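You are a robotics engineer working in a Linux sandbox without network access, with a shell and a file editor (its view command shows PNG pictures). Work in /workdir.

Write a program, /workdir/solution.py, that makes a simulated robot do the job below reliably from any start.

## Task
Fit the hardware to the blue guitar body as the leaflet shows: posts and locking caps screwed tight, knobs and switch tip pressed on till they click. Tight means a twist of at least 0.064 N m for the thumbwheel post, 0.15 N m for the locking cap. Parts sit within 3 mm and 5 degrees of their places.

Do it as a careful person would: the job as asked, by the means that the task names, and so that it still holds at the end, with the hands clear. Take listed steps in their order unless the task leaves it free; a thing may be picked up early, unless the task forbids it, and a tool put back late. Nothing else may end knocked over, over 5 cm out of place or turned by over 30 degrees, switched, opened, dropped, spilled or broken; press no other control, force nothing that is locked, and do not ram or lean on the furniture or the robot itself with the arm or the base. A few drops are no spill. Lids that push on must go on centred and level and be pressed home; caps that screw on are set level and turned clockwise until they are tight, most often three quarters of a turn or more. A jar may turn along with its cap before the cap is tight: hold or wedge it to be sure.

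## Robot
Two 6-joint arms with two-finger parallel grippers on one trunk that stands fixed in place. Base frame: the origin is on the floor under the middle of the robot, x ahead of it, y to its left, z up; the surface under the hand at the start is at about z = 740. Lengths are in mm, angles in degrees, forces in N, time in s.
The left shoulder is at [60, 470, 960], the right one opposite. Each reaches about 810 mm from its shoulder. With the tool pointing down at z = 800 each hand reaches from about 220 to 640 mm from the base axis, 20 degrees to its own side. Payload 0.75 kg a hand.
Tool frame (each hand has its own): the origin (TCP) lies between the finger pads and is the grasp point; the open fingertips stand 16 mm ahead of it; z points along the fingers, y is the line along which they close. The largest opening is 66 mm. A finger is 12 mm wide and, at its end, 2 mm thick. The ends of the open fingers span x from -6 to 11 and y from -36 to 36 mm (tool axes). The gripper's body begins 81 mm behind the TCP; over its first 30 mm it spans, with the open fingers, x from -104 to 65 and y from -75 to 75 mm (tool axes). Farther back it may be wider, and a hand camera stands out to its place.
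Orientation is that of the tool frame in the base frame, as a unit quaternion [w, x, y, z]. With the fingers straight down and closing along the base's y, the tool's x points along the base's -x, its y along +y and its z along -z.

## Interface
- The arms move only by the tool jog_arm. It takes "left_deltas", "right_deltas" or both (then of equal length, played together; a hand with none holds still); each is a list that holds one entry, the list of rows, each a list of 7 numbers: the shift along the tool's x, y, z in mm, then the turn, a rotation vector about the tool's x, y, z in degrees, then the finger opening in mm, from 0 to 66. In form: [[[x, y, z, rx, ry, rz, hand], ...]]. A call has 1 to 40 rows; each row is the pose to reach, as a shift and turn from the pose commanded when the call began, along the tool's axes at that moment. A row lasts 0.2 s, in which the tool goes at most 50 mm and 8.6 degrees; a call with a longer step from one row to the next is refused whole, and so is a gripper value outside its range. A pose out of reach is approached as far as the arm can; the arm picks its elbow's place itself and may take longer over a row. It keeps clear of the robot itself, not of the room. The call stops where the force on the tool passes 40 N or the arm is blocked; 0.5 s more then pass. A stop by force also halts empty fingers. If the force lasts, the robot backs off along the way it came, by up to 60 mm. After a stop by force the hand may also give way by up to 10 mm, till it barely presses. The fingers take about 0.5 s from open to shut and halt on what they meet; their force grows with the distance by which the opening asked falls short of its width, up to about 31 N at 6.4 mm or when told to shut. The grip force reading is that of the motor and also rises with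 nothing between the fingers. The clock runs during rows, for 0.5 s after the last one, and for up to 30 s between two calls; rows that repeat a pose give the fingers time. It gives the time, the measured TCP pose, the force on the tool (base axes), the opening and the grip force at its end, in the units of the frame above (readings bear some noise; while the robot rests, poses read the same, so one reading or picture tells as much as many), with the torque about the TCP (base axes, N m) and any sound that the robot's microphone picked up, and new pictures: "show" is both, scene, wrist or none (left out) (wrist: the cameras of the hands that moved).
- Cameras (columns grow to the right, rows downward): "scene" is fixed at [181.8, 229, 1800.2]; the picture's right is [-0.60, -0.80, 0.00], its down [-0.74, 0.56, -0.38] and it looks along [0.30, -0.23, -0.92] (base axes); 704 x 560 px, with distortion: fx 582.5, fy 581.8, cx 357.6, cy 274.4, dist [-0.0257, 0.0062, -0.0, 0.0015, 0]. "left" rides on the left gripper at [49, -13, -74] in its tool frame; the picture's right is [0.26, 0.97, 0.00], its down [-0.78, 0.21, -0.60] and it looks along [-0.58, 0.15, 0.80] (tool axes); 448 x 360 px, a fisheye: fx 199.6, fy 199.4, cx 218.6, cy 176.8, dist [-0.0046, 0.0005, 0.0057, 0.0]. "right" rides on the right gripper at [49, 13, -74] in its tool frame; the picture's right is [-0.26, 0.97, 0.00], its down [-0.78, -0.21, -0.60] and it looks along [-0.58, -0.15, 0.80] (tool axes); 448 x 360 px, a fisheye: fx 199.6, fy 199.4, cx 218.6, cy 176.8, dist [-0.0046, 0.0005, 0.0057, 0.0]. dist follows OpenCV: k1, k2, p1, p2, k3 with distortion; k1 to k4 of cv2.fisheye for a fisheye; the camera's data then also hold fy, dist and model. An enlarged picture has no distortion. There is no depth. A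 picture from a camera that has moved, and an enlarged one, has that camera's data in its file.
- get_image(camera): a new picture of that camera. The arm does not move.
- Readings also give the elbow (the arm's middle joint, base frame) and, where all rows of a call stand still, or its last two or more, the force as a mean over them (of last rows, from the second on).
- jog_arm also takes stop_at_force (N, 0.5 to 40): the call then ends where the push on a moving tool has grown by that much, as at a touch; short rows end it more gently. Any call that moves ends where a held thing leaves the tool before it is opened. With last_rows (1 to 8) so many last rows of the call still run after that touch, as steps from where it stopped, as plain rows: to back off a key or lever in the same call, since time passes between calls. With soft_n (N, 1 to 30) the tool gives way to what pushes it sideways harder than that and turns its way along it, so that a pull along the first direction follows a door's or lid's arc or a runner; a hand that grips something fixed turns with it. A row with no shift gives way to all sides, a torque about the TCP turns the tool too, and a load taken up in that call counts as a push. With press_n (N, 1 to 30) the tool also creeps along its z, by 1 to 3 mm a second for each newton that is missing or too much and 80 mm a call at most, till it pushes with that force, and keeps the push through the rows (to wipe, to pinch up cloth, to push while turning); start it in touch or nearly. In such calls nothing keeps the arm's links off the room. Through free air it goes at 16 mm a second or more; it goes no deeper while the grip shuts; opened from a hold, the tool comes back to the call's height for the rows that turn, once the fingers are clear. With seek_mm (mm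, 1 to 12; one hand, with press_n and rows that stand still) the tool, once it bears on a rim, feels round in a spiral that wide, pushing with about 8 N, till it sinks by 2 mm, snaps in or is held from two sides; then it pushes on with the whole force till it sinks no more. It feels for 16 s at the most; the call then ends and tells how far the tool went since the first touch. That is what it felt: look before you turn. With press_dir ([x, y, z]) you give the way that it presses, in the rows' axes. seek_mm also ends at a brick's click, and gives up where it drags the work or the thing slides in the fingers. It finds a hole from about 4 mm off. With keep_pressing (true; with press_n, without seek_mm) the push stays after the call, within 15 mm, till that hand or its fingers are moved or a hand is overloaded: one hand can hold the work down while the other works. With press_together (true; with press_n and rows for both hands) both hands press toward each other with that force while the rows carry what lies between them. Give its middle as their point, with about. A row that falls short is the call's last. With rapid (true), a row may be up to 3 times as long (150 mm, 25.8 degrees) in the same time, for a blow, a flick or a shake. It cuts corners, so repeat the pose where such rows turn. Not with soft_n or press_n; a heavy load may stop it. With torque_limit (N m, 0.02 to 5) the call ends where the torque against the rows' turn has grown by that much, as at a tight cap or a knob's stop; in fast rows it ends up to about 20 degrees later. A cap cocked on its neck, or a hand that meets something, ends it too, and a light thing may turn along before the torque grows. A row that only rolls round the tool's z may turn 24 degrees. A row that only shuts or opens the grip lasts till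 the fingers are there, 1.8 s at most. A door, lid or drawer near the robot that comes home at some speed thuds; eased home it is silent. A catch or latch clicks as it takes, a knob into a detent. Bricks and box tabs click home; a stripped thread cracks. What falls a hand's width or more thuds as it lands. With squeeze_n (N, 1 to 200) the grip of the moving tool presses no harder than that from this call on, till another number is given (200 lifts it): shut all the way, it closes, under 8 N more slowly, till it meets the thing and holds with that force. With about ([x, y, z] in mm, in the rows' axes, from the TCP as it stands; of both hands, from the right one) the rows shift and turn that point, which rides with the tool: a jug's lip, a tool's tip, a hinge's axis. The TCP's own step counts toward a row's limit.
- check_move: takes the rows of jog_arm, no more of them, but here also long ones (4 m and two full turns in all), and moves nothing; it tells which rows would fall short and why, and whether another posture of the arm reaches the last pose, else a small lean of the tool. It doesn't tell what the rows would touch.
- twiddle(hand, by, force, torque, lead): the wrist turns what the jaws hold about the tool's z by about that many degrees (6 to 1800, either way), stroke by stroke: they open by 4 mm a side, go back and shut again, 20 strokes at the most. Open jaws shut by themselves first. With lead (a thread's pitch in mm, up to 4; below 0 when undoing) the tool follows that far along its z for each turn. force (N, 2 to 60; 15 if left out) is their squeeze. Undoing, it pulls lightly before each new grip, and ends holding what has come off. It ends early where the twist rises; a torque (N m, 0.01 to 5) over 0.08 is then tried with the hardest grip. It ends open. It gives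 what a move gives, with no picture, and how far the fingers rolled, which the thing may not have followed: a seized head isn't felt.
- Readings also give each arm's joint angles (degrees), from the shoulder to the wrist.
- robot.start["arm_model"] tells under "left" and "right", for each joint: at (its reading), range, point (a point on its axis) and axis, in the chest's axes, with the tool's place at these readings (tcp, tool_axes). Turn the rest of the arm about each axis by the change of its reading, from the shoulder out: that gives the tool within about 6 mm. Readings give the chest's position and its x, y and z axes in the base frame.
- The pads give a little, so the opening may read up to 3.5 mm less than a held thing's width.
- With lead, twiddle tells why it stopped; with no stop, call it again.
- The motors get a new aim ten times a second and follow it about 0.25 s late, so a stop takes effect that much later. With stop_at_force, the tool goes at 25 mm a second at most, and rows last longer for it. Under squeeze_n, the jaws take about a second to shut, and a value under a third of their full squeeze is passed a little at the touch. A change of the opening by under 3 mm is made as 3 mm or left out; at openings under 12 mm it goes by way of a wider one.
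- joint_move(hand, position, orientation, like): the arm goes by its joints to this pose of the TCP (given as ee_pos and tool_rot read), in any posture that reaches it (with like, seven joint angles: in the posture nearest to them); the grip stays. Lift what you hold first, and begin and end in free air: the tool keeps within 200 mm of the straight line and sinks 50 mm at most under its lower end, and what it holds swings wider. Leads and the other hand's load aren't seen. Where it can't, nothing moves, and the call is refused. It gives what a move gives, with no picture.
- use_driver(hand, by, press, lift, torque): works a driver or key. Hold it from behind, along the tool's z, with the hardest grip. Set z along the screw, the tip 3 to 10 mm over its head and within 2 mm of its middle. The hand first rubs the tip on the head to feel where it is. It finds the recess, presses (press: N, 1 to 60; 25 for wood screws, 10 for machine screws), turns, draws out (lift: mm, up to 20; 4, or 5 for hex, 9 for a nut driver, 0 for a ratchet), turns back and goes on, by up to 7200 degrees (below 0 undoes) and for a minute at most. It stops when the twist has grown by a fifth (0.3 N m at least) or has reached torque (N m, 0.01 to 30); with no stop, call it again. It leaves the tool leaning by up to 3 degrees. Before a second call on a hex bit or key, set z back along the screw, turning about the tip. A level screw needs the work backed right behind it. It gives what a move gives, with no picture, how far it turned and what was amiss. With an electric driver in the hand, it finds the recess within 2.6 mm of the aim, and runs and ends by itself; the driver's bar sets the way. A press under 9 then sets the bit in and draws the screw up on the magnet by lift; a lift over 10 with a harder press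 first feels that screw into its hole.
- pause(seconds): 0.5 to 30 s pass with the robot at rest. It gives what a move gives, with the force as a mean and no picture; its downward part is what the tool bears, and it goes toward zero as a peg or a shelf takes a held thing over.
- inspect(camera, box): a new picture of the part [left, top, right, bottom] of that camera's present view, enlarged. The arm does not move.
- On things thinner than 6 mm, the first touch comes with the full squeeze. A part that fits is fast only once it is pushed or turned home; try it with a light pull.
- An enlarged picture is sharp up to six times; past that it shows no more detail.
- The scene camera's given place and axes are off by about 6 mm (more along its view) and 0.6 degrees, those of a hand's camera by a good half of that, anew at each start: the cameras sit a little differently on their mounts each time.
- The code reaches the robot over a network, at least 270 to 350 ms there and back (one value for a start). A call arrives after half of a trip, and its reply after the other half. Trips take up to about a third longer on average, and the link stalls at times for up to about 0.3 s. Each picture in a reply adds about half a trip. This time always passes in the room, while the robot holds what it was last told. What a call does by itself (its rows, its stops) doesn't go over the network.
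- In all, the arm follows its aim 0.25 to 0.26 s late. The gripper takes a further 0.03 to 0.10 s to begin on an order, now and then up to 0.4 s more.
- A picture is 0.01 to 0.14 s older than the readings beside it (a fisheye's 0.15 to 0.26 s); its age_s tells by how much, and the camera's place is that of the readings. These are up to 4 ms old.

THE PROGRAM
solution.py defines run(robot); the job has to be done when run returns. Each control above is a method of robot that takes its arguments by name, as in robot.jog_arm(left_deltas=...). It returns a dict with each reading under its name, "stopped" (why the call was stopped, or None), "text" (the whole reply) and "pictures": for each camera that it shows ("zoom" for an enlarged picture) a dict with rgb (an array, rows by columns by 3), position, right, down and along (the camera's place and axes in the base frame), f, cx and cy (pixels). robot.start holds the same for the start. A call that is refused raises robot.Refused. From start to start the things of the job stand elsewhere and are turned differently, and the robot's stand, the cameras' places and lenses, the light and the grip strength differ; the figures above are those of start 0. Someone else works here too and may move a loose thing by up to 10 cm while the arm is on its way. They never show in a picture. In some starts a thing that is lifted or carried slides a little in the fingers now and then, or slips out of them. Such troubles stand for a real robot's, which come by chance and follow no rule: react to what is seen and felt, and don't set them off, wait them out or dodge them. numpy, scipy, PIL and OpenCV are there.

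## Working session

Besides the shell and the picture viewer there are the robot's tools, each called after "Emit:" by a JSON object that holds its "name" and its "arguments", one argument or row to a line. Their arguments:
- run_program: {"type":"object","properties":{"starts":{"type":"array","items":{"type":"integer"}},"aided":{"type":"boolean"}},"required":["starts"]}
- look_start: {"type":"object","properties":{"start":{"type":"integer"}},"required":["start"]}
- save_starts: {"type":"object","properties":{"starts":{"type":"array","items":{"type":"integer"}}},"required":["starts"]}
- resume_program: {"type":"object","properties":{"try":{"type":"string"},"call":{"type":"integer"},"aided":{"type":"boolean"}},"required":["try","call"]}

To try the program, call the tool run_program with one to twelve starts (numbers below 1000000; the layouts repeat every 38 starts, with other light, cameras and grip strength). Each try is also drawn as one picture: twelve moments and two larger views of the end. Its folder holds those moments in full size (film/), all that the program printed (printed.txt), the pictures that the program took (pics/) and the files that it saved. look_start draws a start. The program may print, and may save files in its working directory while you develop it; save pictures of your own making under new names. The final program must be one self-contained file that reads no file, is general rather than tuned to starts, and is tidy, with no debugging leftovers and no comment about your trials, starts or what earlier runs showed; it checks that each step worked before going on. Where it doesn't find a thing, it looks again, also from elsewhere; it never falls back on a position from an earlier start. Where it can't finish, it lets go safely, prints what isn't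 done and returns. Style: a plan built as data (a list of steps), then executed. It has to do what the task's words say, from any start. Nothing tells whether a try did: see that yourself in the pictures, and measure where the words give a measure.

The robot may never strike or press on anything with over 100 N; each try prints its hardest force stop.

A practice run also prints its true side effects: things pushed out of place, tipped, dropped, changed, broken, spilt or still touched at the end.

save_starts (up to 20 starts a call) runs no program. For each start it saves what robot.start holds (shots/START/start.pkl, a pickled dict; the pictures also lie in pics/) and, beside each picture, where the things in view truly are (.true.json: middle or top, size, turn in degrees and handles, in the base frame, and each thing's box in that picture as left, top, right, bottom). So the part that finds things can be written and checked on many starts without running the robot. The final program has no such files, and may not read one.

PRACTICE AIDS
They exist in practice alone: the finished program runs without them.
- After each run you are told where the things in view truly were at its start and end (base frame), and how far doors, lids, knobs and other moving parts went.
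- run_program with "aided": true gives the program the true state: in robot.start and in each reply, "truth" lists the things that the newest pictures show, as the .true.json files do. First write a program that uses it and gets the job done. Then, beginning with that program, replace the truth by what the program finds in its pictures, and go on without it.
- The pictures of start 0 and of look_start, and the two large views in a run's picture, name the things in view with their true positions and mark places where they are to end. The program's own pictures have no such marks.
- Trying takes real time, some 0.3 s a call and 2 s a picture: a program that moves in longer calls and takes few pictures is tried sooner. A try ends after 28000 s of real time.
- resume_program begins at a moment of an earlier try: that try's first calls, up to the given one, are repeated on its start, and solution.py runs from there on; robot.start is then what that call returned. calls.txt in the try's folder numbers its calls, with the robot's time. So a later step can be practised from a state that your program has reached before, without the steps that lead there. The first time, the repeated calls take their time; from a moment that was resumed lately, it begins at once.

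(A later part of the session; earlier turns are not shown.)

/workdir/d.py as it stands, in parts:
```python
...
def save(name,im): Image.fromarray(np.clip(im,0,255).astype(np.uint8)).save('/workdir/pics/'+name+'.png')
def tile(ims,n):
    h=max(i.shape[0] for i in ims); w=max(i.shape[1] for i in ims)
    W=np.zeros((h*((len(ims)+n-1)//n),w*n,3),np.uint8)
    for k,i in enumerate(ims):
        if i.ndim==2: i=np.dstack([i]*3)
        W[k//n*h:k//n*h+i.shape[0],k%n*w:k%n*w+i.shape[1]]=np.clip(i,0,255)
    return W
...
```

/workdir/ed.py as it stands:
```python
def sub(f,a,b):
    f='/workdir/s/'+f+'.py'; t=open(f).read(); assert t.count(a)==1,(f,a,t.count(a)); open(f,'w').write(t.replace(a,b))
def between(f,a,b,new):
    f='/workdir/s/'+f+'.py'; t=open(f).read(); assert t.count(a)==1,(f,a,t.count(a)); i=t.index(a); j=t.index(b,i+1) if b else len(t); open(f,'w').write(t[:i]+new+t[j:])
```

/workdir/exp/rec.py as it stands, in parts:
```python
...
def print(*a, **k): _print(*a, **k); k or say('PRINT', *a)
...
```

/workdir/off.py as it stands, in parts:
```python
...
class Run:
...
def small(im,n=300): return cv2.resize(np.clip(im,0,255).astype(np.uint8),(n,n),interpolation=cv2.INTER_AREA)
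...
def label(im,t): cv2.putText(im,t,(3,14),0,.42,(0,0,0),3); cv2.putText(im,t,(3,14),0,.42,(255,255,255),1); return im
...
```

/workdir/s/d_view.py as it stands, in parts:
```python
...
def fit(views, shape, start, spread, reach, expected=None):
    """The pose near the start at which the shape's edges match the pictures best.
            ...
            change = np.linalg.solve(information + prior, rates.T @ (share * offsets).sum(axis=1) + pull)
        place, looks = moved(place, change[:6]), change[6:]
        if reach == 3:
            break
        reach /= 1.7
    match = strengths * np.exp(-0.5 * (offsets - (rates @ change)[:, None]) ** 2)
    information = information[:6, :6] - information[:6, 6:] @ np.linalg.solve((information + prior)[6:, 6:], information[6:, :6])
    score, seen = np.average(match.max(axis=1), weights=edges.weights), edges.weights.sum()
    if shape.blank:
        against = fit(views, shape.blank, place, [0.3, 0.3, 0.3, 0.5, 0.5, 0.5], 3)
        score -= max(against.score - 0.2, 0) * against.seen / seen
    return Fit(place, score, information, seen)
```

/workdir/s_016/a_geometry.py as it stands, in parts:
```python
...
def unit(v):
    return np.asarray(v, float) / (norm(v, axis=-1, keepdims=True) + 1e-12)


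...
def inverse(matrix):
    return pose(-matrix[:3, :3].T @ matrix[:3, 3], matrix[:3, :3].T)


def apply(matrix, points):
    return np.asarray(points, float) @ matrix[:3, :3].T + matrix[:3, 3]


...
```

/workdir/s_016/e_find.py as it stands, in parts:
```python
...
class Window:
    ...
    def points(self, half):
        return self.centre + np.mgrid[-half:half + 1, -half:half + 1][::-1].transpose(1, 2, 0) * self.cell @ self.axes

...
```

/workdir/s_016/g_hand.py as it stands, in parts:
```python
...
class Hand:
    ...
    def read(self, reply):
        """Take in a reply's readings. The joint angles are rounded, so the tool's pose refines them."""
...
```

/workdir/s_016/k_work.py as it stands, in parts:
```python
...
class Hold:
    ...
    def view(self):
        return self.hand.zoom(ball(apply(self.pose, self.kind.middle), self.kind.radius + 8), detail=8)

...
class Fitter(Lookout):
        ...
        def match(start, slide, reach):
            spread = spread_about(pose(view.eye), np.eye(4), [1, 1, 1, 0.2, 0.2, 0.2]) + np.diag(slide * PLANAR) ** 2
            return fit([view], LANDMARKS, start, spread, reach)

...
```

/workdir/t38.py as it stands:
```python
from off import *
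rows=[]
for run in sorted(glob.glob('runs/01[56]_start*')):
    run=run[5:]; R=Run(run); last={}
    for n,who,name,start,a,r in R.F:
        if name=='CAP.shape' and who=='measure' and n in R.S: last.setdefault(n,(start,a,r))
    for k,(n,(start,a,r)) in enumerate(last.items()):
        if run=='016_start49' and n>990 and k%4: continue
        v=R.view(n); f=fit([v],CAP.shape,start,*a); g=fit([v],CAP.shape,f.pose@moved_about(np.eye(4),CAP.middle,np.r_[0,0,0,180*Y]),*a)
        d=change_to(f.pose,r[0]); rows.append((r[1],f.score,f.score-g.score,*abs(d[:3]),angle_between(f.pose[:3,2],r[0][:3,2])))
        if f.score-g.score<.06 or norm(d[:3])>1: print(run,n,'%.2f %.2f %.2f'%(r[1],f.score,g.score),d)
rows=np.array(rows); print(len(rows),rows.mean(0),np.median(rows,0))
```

View /workdir/pics/a.png

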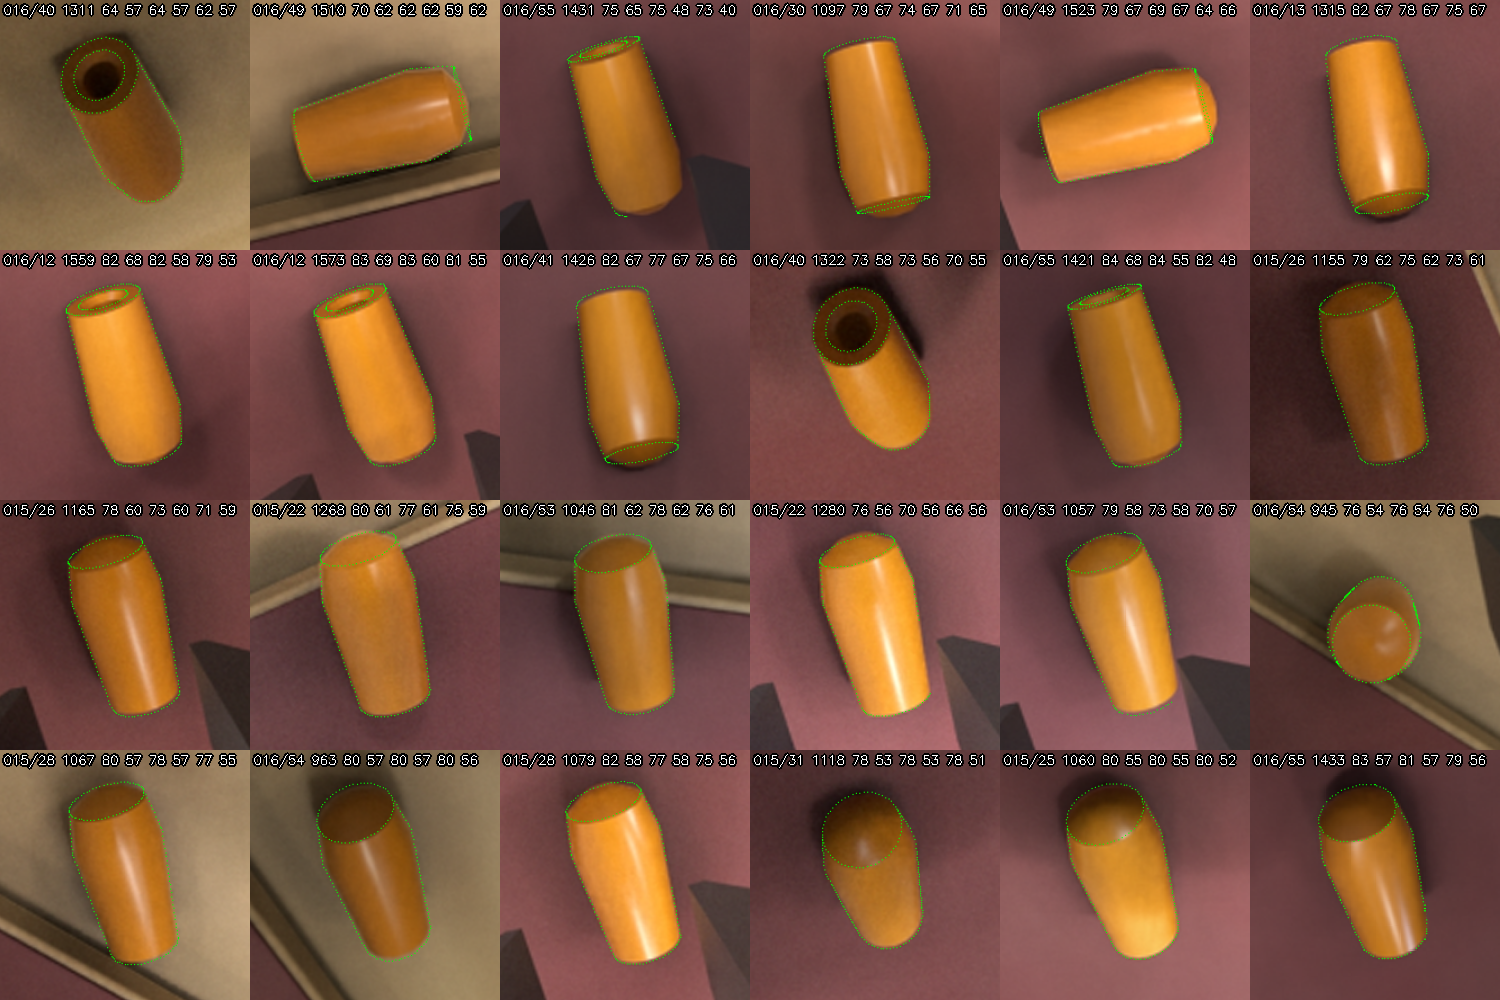

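```bash
cd /workdir; cat > p2.py <<'EOF'
from ed import *
sub('d_view','''    if shape.blank:
        against = fit(views, shape.blank, place, [0.3, 0.3, 0.3, 0.5, 0.5, 0.5], 3)
''','''    if blank := shape.blank:
        facing = [view for view in views if unit(apply(inverse(place), view.eye) - blank.points[0]) @ blank.left[0] > 0.25]
        against = fit(facing, blank, place, [0.3, 0.3, 0.3, 0.5, 0.5, 0.5], 3)
''')
EOF
python3 p2.py; python3 t37.py; python3 t38.py | tail -2; awk '/STEP 8/,/DONE 9/' runs/016_start57/dev.txt | grep -v "settle\|body\| turn \|STOPPED\|mate" | cut -c1-165 | head -150
```

```text
015/31 799 t180 0.57 > t0 0.60 fl 0.55 d180
016/40 1074 t0 0.53 > t0 0.54 fl 0.51 d0
016/49 935 t1 0.75 > t179 0.78 fl 0.55 d180
016/49 938 t1 0.83 > t179 0.86 fl 0.62 d180
016/49 1071 t0 0.68 > t179 0.74 fl 0.47 d179
016/49 1073 t0 0.75 > t180 0.79 fl 0.55 d180
016/49 1208 t1 0.70 > t179 0.74 fl 0.48 d180
016/49 1210 t179 0.81 > t180 0.87 fl 0.63 d1
016/49 1239 t90 0.21 > t90 0.21 fl 0.20 d3
016/49 1250 t89 0.66 > t88 0.69 fl 0.67 d1
75 [ 0.73  0.73  0.1  27.04]
[0.01 0.05 0.08 0.09]
016_start49 1201 0.71 0.28 0.79 [-0.01 -0.04 -0.04 -0.23  0.1  -0.21]
196 [0.66 0.63 0.15 0.07 0.07 0.07 0.61] [0.67 0.67 0.2  0.04 0.05 0.05 0.49]
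[740 1743] STEP 8 saddle at (15.75, 44) known cckkksssssttt
[740 1743] plan saddle [ 46.7 275.8 -37.1] t0 h28 sc0.81 w 6.4 left via saddle [-138.  -22.  -37.] t0 h150 sc0.81 lean -30 -30 tips [-1.5   0.    4.55] open 17.4
[743 1758]   again saddle [ 48.6 275.  -37. ] t0 h28 sc0.77 [ 1.89 -0.75  0.01]
[750 1770]   measure [ 1.2   0.04 -0.08  2.74  2.47 -1.33] sc 0.81 last 0.80 y 0.75 w 5.3
[753 1778]   sink 1.9 [-138.1   -21.79  -44.37] -> [-138.24  -22.33  -43.88] F [-0.9, 0.5, 0.6]
[755 1780] PRINT saddle at (15.75, 44): it is not where it was; looking again
[759 1786]   found saddle [-138.9  -22.5  -37.1] t0 h149 sc0.80
[765 1803]   study saddle [-138.87  -22.5   -37.06] 22 -> saddle [-137.5  -21.4  -36.5] t3 h150 sc0.71 ['saddle 0.68>0.71', 'locking cap 0.39>0.24', 'switch tip 0.51
[765 1803]   hunted saddle 5
[765 1803] plan saddle [ 69.6 329.1 -37. ] t0 h7 sc0.80 w 6.4 left final lean 53 53 tips [-1.22  0.    8.74] open 17.4
[768 1818]   again saddle [ 72.8 330.8 -36.9] t0 h8 sc0.81 [3.17 1.64 0.12]
[774 1827]   measure [-1.01  0.   -2.06 -1.48 -2.25  1.29] sc 0.54 last 0.51 y 0.27 w 5.3
[776 1832]   measure [-0.42  0.06  0.46  0.14 -1.25  0.61] sc 0.70 last 0.69 y 0.28 w 5.3
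[784 1844]   sink 9.0 [17.75 39.77 20.44] -> [17.69 40.11 19.71] F [-2.6, 3.5, 1.4]
[785 1846]   sink 9.3 [17.69 40.11 19.71] -> [17.84 40.08 19.62] F [1.4, -3.1, 3.2]
[786 1846]   measure 17.9 4.5 [-0.9   0.44  3.4   1.17  7.06 -1.46] sc 0.59 last 0.65 y 0.95 w 5.3
[792 1856]   sink 6.9 [17.67 46.66 20.61] -> [17.71 47.01 18.19] F [-2.3, 2.1, -0.6]
[793 1856]   measure 17.9 0.3 [-1.73  0.59  2.62 -1.34 -8.26  2.86] sc 0.65 last 0.67 y 1.17 w 5.3
[798 1865]   sink 7.4 [17.03 44.49 21.12] -> [17.76 45.02 18.44] F [-3.1, 4.7, 0.2]
[799 1865]   measure 17.9 0.3 [ 0.06  0.25  1.41 -0.15  1.9  -0.63] sc 0.78 last 0.80 y 1.46 w 5.3
[805 1875]   sink 8.3 [16.62 44.52 22.2 ] -> [16.89 44.87 16.25] F [4.5, -6.9, 2.7]
[806 1877]   lowered 14.4 [18.33 44.05 16.22] F [2.8, -6.4, 3.0]
[806 1877]   sinks False [ 1.86 -0.44 -2.18  1.15  0.09  0.51]
[807 1877]   measure 17.9 0.3 [-1.8   0.3   1.87  0.78  0.41 -1.71] sc 0.56 last 0.55 y 1.98 w 5.3
[811 1883]   sink 7.0 [16.95 43.74 21.05] -> [18.1  42.07 20.86] F [-4.1, 6.6, 1.1]
[812 1885]   sink 7.8 [18.1  42.07 20.86] -> [17.41 42.24 16.79] F [-4.4, 6.4, 0.7]
[813 1887]   lowered 14.5 [18.85 41.16 16.87] F [-1.8, 3.4, 2.1]
[813 1887]   sinks False [ 2.45 -3.03 -1.65  1.24  0.28  0.82]
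[814 1887]   measure 17.9 0.3 [ 0.61 -0.15 -0.79 -0.14  5.02  0.52] sc 0.69 last 0.69 y 1.78 w 5.3
[821 1899]   sink 7.3 [16.5  43.78 21.48] -> [15.77 43.93 17.45] F [-1.6, 5.1, -0.2]
[822 1899]   measure 17.9 0.3 [ 0.06  0.81  1.88 -4.98 13.09 -7.3 ] sc 0.68 last 0.81 y 3.08 w 5.3
[824 1902] PRINT saddle at (15.75, 44): it does not go in; setting it aside
[827 1911]   sink 3.6 [-64.89 370.22 -38.85] -> [-66.34 370.55 -42.57] F [2.9, -0.9, -0.1]
[829 1913]   again saddle [-57.4 368.2 -40.1] t90 h-2 sc0.54 [ 2.01 -2.36  2.59]
[829 1913] plan saddle [-57.4 368.2 -40.1] t90 h-2 sc0.54 w 6.4 left via saddle [-130.  -62.  -37.] t0 h150 sc0.54 lean -30 60 tips [0.   0.   7.15] open 17.4
[831 1918]   again saddle [-57.4 368.9 -40. ] t90 h-2 sc0.65 [0.01 0.68 0.05]
[836 1926]   measure [-0.08  0.45  0.06 -0.5  -3.85  1.28] sc 0.82 last 0.79 y 0.78 w 5.3
[839 1936]   sink 2.9 [-129.36  -60.68  -43.39] -> [-129.51  -60.74  -44.19] F [0.7, -3.4, -0.3]
[841 1939]   again saddle [-132.7  -59.3  -36.9] t4 h151 sc0.67 [-2.76  1.35  0.36]
[841 1939] plan saddle [-132.7  -59.3  -36.9] t4 h151 sc0.67 w 6.4 right final lean -48 -45 tips [-1.41  0.    8.56] open 17.4
[844 1952]   again saddle [-131.7  -61.6  -37.1] t0 h151 sc0.81 [ 0.98 -2.29 -0.17]
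[854 1968]   measure [ 0.15  0.22  1.42 -0.24  2.95 -0.13] sc 0.82 last 0.71 y 0.68 w 5.3
[856 1972]   measure [-0.47 -0.02 -0.25 -0.55 -2.12  0.33] sc 0.80 last 0.77 y 0.64 w 5.3
[862 1980]   sink 11.9 [17.28 38.39 22.86] -> [17.57 38.24 17.45] F [1.0, 1.3, 1.6]
[863 1980]   measure 17.5 4.5 [ 0.44  0.34 -0.01 -0.92  2.2  -0.76] sc 0.74 last 0.67 y 0.84 w 5.3
[869 1990]   sink 10.6 [17.61 43.26 23.59] -> [17.27 42.63 15.66] F [1.0, 1.2, 0.2]
[870 1992]   lowered 13.5 [17.3  43.08 15.56] F [-5.5, -6.8, -0.9]
[870 1992]   sinks False [ 0.85  0.91 -1.95 -0.4   0.41 -0.18]
[871 1992]   measure 17.5 0.3 [-0.47 -0.42  1.13 -0.14  0.53  1.33] sc 0.49 last 0.79 y 0.51 w 5.3
[877 2002]   sink 6.2 [17.08 42.93 19.13] -> [17.02 43.21 15.52] F [2.5, 3.5, -0.2]
[878 2004]   lowered 13.5 [17.4  43.45 13.08] F [-3.4, -3.5, 1.3]
[878 2004]   sinks True [ 0.38  0.44 -4.37 -0.65 -0.09  0.29]
[878 2004]   inserted [ 0.9   1.05 -4.44 -0.46  0.01  0.33] z 13.1
[882 2008]   sighted right slant 31 bearing -168 dist 137
[882 2008]   examine saddle at (15.75, 44) [-0.1  -0.34 12.68  0.21 -1.01 -0.18] sc 0.70 views 1 BEARS
[882 2008] DONE 8 265 s
[882 2008] STEP 9 saddle at (5.25, 44) known cckkkssssttt
[882 2008] plan saddle [-137.5  -21.4  -36.5] t3 h150 sc0.71 w 6.4 right final lean -46 -45 tips [-1.41  0.    8.56] open 17.4
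[884 2013] PRINT saddle at (5.25, 44): it is not where it was; looking again
[888 2017]   found saddle [-140.3  -21.6  -37.1] t0 h149 sc0.77
[892 2027]   study saddle [-140.27  -21.63  -37.06] 22 -> saddle [-138.6  -21.6  -35.7] t3 h149 sc0.77 ['saddle 0.77>0.77', 'locking cap 0.19>0.15', 'switch tip 0.47
[892 2027]   hunted saddle 4
[892 2027] plan saddle [-148.7  319.3  -37. ] t0 h30 sc0.80 w 6.4 left final lean -45 -45 tips [1.41 0.   8.56] open 17.4
[895 2039]   again saddle [-147.   319.8  -37. ] t0 h30 sc0.79 [ 1.74  0.48 -0.  ]
[900 2047]   measure [ 0.85  0.01 -0.63  1.03  0.63  0.97] sc 0.83 last 0.80 y 0.69 w 5.3
[902 2056]   measure [-0.36  0.06 -0.25 -0.53 -2.18  0.27] sc 0.85 last 0.84 y 0.72 w 5.3
[907 2063]   sink 11.5 [ 7.03 47.93 23.17] -> [ 7.34 48.29 18.11] F [2.7, -3.4, 3.2]
[908 2063]   measure 18.2 4.5 [ 0.23 -0.17  0.07  0.2   1.68  0.55] sc 0.83 last 0.84 y 0.62 w 5.3
[914 2073]   sink 8.7 [ 7.74 42.8  22.41] -> [ 7.66 43.47 18.15] F [-3.3, 4.4, 0.6]
[915 2073]   measure 18.2 0.3 [ 0.27 -0.58  0.66  1.63  2.36  1.93] sc 0.77 last 0.80 y 0.34 w 5.3
[921 2083]   sink 8.1 [ 5.78 43.27 21.89] -> [ 5.25 44.23 17.97] F [3.4, -5.9, 3.3]
[922 2083]   measure 18.2 0.3 [-0.1   0.21 -0.07 -0.01 -0.15 -0.98] sc 0.58 last 0.82 y 0.47 w 5.3
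[928 2092]   sink 3.9 [ 5.22 44.19 17.74] -> [ 5.09 44.89 18.86] F [-3.3, 6.0, 0.3]
[929 2094]   sink 6.0 [ 5.09 44.89 18.86] -> [ 5.18 45.05 18.04] F [1.2, -1.0, 0.6]
[930 2094]   measure 18.2 0.3 [-0.02  0.12 -0.   -0.28 -0.09 -0.41] sc 0.58 last 0.82 y 0.54 w 5.3
[936 2104]   sink 6.4 [ 5.67 44.97 20.19] -> [ 4.7  46.37 18.21] F [-3.0, 4.6, 1.1]
[937 2104]   measure 18.2 0.3 [ 0.06  0.22 -0.13 -0.8   0.04 -0.65] sc 0.87 last 0.87 y 0.63 w 5.3
[943 2114]   sink 6.0 [ 6.63 44.79 19.73] -> [ 5.8  44.99 17.8 ] F [-0.9, 1.5, -0.5]
[944 2114]   measure 18.2 0.3 [-0.05  0.05 -0.04 -0.2  -0.4  -0.1 ] sc 0.60 last 0.80 y 0.66 w 5.3
[950 2123]   sink 7.9 [ 6.52 43.35 21.56] -> [ 6.1  44.65 17.89] F [-1.3, 1.9, 0.2]
[951 2123]   measure 18.2 0.3 [-0.04  0.01 -0.04 -0.14 -0.33  0.06] sc 0.61 last 0.80 y 0.66 w 5.3
[957 2134]   sink 7.2 [ 5.27 44.17 20.84] -> [ 5.29 45.21 18.09] F [3.4, -5.0, 2.3]
[958 2134]   measure 18.2 0.3 [ 0.05  0.04 -0.21 -0.21 -0.16 -0.2 ] sc 0.56 last 0.82 y 0.66 w 5.3
[964 2143]   sink 7.8 [ 5.46 44.46 21.42] -> [ 4.9  44.28 18.47] F [-0.8, 1.0, 1.6]
[965 2143]   measure 18.2 0.3 [ 0.01  0.05  0.01 -0.25  0.02 -0.08] sc 0.86 last 0.86 y 0.68 w 5.3
[971 2152]   sink 4.8 [ 4.9  44.23 18.39] -> [ 4.67 44.53 18.36] F [1.2, -0.8, 2.4]
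[972 2152]   measure 18.2 0.3 [-0.05  0.07 -0.09 -0.26 -0.34 -0.18] sc 0.87 last 0.87 y 0.71 w 5.3
[978 2163]   sink 7.7 [ 5.74 42.84 21.17] -> [ 6.1  43.95 16.19] F [4.3, -4.9, 0.1]
[979 2164]   lowered 14.0 [ 6.55 43.24 16.01] F [3.5, -4.9, 1.4]
[979 2164]   sinks False [ 1.41 -0.43 -1.99  0.35 -0.84 -0.16]
[980 2164]   measure 18.2 0.3 [-0.03 -0.01 -0.03  0.02 -0.38  0.05] sc 0.63 last 0.67 y 0.71 w 5.3
[987 2176]   sink 7.7 [ 5.08 42.93 21.16] -> [ 4.65 44.07 18.36] F [-1.3, 3.3, 0.0]
[988 2176]   measure 18.2 0.3 [-0.05  0.06  0.03 -0.21 -0.08 -0.1 ] sc 0.86 last 0.87 y 0.74 w 5.3
[994 2185]   sink 8.7 [ 6.29 42.33 22.13] -> [ 5.99 43.69 16.13] F [2.1, -3.2, -1.2]
[995 2187]   lowered 13.9 [ 6.65 43.04 17.07] F [0.2, -0.3, 0.3]
[995 2187]   sinks False [ 1.18 -0.56 -0.84  0.33 -0.17  0.32]
[996 2187]   measure 18.2 0.3 [-0.03 -0.02 -0.03 -0.02 -0.31  0.08] sc 0.79 last 0.79 y 0.73 w 5.3
[1001 2195]   sink 9.0 [ 6.13 42.67 22.33] -> [ 6.16 43.36 20.7 ] F [2.3, -3.7, -1.0]
[1002 2197]   sink 8.3 [ 6.16 43.36 20.7 ] -> [ 5.82 44.1  17.6 ] F [1.0, -2.7, 0.1]
[1003 2199]   lowered 13.9 [ 7.02 43.01 17.09] F [-1.5, 0.9, -0.5]
[1003 2199]   sinks False [ 1.45 -0.62 -0.78  0.29  0.48  0.89]
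[1004 2199]   measure 18.2 0.3 [-0.05 -0.02 -0.05 -0.01 -0.36  0.1 ] sc 0.70 last 0.70 y 0.73 w 5.3
[1011 2211]   sink 8.2 [ 6.14 42.33 21.55] -> [ 6.48 42.5  15.71] F [2.3, -5.5, 1.1]
[1012 2213]   lowered 13.8 [ 7.18 42.43 15.61] F [0.0, -3.2, 4.7]
[1012 2213]   sinks False [ 1.64 -0.94 -2.22  1.42  0.2   0.49]
[1013 2213]   measure 18.2 0.3 [-0.01 -0.01 -0.   -0.09 -0.11  0.1 ] sc 0.63 last 0.65 y 0.71 w 5.3
[1016 2218]   sink 7.5 [ 6.25 42.24 20.81] -> [ 6.29 42.76 15.71] F [2.5, -5.1, 2.1]
[1017 2220]   lowered 13.8 [ 7.32 41.8  17.68] F [0.5, -1.2, -0.6]
[1017 2220]   sinks False [ 1.62 -1.12 -0.17  0.68 -0.16  0.64]
[1018 2220]   measure 18.2 0.3 [ 0.18 -0.2   0.19  0.49  1.15  0.71] sc 0.79 last 0.80 y 0.62 w 5.3
[1024 2229]   sink 9.4 [ 5.91 42.72 22.79] -> [ 5.8  43.34 18.13] F [3.7, -5.8, 4.2]
[1025 2229]   measure 18.2 0.3 [ 0.01  0.05 -0.24  0.11 -0.27 -0.46] sc 0.64 last 0.81 y 0.64 w 5.3
[1027 2232] PRINT saddle at (5.25, 44): it does not go in; setting it aside
[1031 2246]   sink 3.8 [-58.57 370.5  -42.79] -> [-58.59 370.25 -43.14] F [0.4, 0.0, 2.2]
[1033 2249] PRINT saddle at (5.25, 44): it is not where it was; looking again
[1038 2252]   found saddle [-59.2 369.9 -37.1] t0 h59 sc0.79
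[1042 2263]   study saddle [-59.21 369.92 -37.05] 22 -> saddle [-58.8 369.6 -36.1] t2 h60 sc0.83 ['saddle 0.85>0.83', 'locking cap 0.23>0.23', 'switch tip 0.57>0.48'
[1042 2263]   hunted saddle 4
[1042 2263] plan saddle [-157.1  387.7  -37. ] t0 h13 sc0.81 w 6.4 left final lean -45 -45 tips [1.41 0.   8.56] open 17.4
[1044 2272]   again saddle [-155.2  387.8  -37. ] t0 h13 sc0.81 [ 1.87  0.03 -0.  ]
[1050 2281]   measure [ 0.73  0.01 -0.59  0.89  0.18  0.85] sc 0.79 last 0.81 y 0.66 w 5.3
[1052 2290]   measure [-0.25 -0.03 -0.16 -0.17 -1.    0.4 ] sc 0.82 last 0.80 y 0.65 w 5.3
[1059 2300]   sink 9.6 [ 7.26 48.69 21.08] -> [ 7.1  49.39 18.42] F [-1.3, 2.7, 2.2]
[1060 2300]   measure 18.0 4.5 [-0.11  0.04  0.43  0.08  0.52 -0.05] sc 0.82 last 0.83 y 0.69 w 5.3
[1066 2310]   sink 6.0 [ 6.56 43.13 19.52] -> [ 6.21 44.3  18.75] F [1.2, -1.5, -0.1]
[1067 2312]   sink 6.3 [ 6.21 44.3  18.75] -> [ 6.02 44.38 16.86] F [-0.5, 0.5, 1.3]
[1069 2316]   lowered 14.0 [ 6.8  43.8  15.28] F [-0.6, -1.7, 2.0]
[1069 2316]   sinks True [ 0.02  0.4  -2.71  0.39 -0.   -0.63]
[1069 2316]   inserted [ 0.1   0.57 -2.68  0.06 -0.15 -1.16] z 15.3
[1073 2321]   sighted left slant 33 bearing 164 dist 135
[1073 2321]   examine saddle at (5.25, 44) [-0.07  0.61 11.94 -0.43 -0.94  2.72] sc 0.74 views 1 BEARS
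[1073 2321] DONE 9 313 s
```

```bash
cd /workdir; cat > t40.py <<'EOF'
from off import *
import re
ims=[]
for run in sorted(glob.glob('runs/016_start*')):
    run=run[5:]; R=Run(run); L=open(f'runs/{run}/dev.txt').read().splitlines()
    for i,l in enumerate(L):
        m=re.match(r'\[(\d+) \d+\] PRINT (.*?) at .*not where it was',l)
        if m and int(m[1]) in R.S:
            n=int(m[1]); v=R.view(n); ims.append(label(small(v.rgb),'%s %d %s'%(run[9:],n,m[2])))
            print(run,n,L[i-1][:110]); print('      ',*[x[:100] for x in L[i+1:i+3]],sep=' | ')
save('a',tile(ims,5))
EOF
python3 t40.py
```

```text
016_start12 475 [472 1156] plan bridge [ 205.8 -297.5  -47. ] t2 h115 sc0.63 w 16.0 right via bridge [-66.  -22.    5.9] t0 h-
       | [481 1184]   study bridge [ 196.69 -297.93  -46.63] 22 -> bridge [ 199.2 -299.5  -43. ] t9 h120 sc0. | [481 1184]   hunted bridge 1
016_start12 744 [742 1630]   sink 3.7 [-59.07 370.09 -42.75] -> [-59.63 369.97 -44.5 ] F [2.4, 0.9, 2.3]
       | [748 1636]   found saddle [-60.1 369.5 -37.1] t0 h60 sc0.68 | [752 1646]   study saddle [-60.07 369.53 -37.06] 22 -> saddle [-60.  368.1 -37.2] t1 h-120 sc0.80 ['
016_start12 991 [988 2054] plan locking cap [-136.8  -25.2  -38. ] t0 h-122 sc0.81 w 20.0 left final lean -23 -23 tips [0.57 0
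       | [995 2072]   found locking cap [-137.9  -27.3  -38.1] t0 h-1 sc0.77 | [999 2081]   study locking cap [-137.9   -27.35  -38.06] 22 -> locking cap [-137.6  -27.5  -39.6] t1
016_start13 116 [114 255]   sink 6.3 [-26.6  136.75   4.06] -> [-26.61 137.28   1.35] F [-1.0, 1.2, -0.5]
       | [121 267]   study cream pickup [ 0. 70. 12.] 50 -> None  | [127 276]   study cream pickup [-19.83 284.88 -40.27] 22 -> None 
016_start13 1245 [1243 2792] plan knob [-156.7 -314.2  -35.5] t0 h3 sc0.75 w 24.4 right final lean -7 -8 tips [-0.65  0.    2.5
       | [1248 2801]   found knob [-156.5 -313.4  -35.5] t0 h2 sc0.74 | [1252 2811]   study knob [-156.54 -313.39  -35.53] 22 -> knob [-154.9 -310.1  -37. ] t0 h98 sc0.70 [
016_start30 1009 [1007 2422] plan knob [ 173.6 -332.1  -37. ] t142 h174 sc0.61 w 24.4 right via knob [ -82.  -222.   -31.3] t88
       | [1013 2431]   found knob [ 177.  -331.   -34.1] t101 h-9 sc0.52 | [1017 2444]   study knob [ 176.95 -331.04  -34.13] 22 -> knob [ 181.8 -332.   -42.1] t26 h-24 sc0.63
016_start40 119 [117 275]   sink 4.0 [-72.11  83.99   1.68] -> [-72.02  83.99   0.66] F [2.3, -3.8, 0.6]
       | [123 286]   study cream pickup [ 0. 70. 12.] 50 -> None  | [129 298]   hunted cream pickup 0
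016_start40 707 [704 1730] plan saddle [163.1 297.5 -37.1] t0 h49 sc0.74 w 8.0 left via saddle [-130.  194.  -37.] t0 h30 sc0.
       | [710 1744]   found saddle [162.1 298.3 -37.1] t0 h50 sc0.75 | [714 1756]   study saddle [162.07 298.34 -37.05] 22 -> saddle [161.9 298.  -37.9] t1 h50 sc0.80 ['sa
016_start49 357 [354 824] plan thumbwheel post [ -13.4 -362.9  -33.1] t90 h107 sc0.71 w 22.0 right final lean 45 -45 tips [-3.
       | [360 837]   found thumbwheel post [  41.  -383.1  -33.7] t132 h150 sc0.73 | [364 848]   study thumbwheel post [  40.97 -383.06  -33.71] 22 -> thumbwheel post [  40.4 -383.3  -3
016_start55 205 [203 443]   sink 3.3 [ -73.3  -208.6   -32.76] -> [ -73.56 -208.51  -33.47] F [-2.5, -1.4, 3.8]
       | [208 449]   found knob [ -95.  -237.6  -35.5] t0 h1 sc0.76 | [208 449]   found thumbwheel post [ -70.7 -223.2  -33. ] t90 h-91 sc0.61
016_start55 215 [213 461] plan thumbwheel post [ -14.5 -249.3  -19.3] t91 h170 sc0.61 w 22.0 right final lean -46 45 tips [ 3.
       | [221 486]   study thumbwheel post [   0. -157.  -10.] 50 -> None  | [223 490]   hunted thumbwheel post 2
016_start55 426 [424 979]   sink 3.2 [  -1.98 -385.14  -32.34] -> [  -3.46 -384.75  -36.04] F [0.4, 0.0, -0.7]
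       | [429 985]   found thumbwheel post [   4.8 -371.3  -33. ] t90 h-119 sc0.68 | [433 995]   study thumbwheel post [   4.78 -371.28  -32.99] 22 -> thumbwheel post [   5.8 -370.8  -3
016_start57 141 [138 320] plan cream pickup [-1.9 74.5 13.8] t0 h89 sc0.62 w 38.0 right final lean -45 -45 tips [ 1.06  0.   2
       | [143 334]   found cream pickup [-1.  74.1 13.2] t0 h89 sc0.57 | [144 334]   again cream pickup [-1.3 73.5 13.1] t1 h89 sc0.51 [-0.36 -0.67 -0.04]
016_start57 755 [753 1778]   sink 1.9 [-138.1   -21.79  -44.37] -> [-138.24  -22.33  -43.88] F [-0.9, 0.5, 0.6]
       | [759 1786]   found saddle [-138.9  -22.5  -37.1] t0 h149 sc0.80 | [765 1803]   study saddle [-138.87  -22.5   -37.06] 22 -> saddle [-137.5  -21.4  -36.5] t3 h150 sc0.
016_start57 884 [882 2008] plan saddle [-137.5  -21.4  -36.5] t3 h150 sc0.71 w 6.4 right final lean -46 -45 tips [-1.41  0.   
       | [888 2017]   found saddle [-140.3  -21.6  -37.1] t0 h149 sc0.77 | [892 2027]   study saddle [-140.27  -21.63  -37.06] 22 -> saddle [-138.6  -21.6  -35.7] t3 h149 sc0.
016_start57 1033 [1031 2246]   sink 3.8 [-58.57 370.5  -42.79] -> [-58.59 370.25 -43.14] F [0.4, 0.0, 2.2]
       | [1038 2252]   found saddle [-59.2 369.9 -37.1] t0 h59 sc0.79 | [1042 2263]   study saddle [-59.21 369.92 -37.05] 22 -> saddle [-58.8 369.6 -36.1] t2 h60 sc0.83 ['s
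016_start57 1371 [1368 3016] plan locking cap [ -13.9 -447.   -33.9] t90 h128 sc0.63 w 20.0 right final lean 45 -45 tips [3.54 
       | [1374 3029]   found locking cap [  -7.4 -452.1  -42.8] t89 h108 sc0.59 | [1378 3040]   study locking cap [  -7.38 -452.09  -42.84] 22 -> locking cap [  -7.  -451.9  -41.8] t
```

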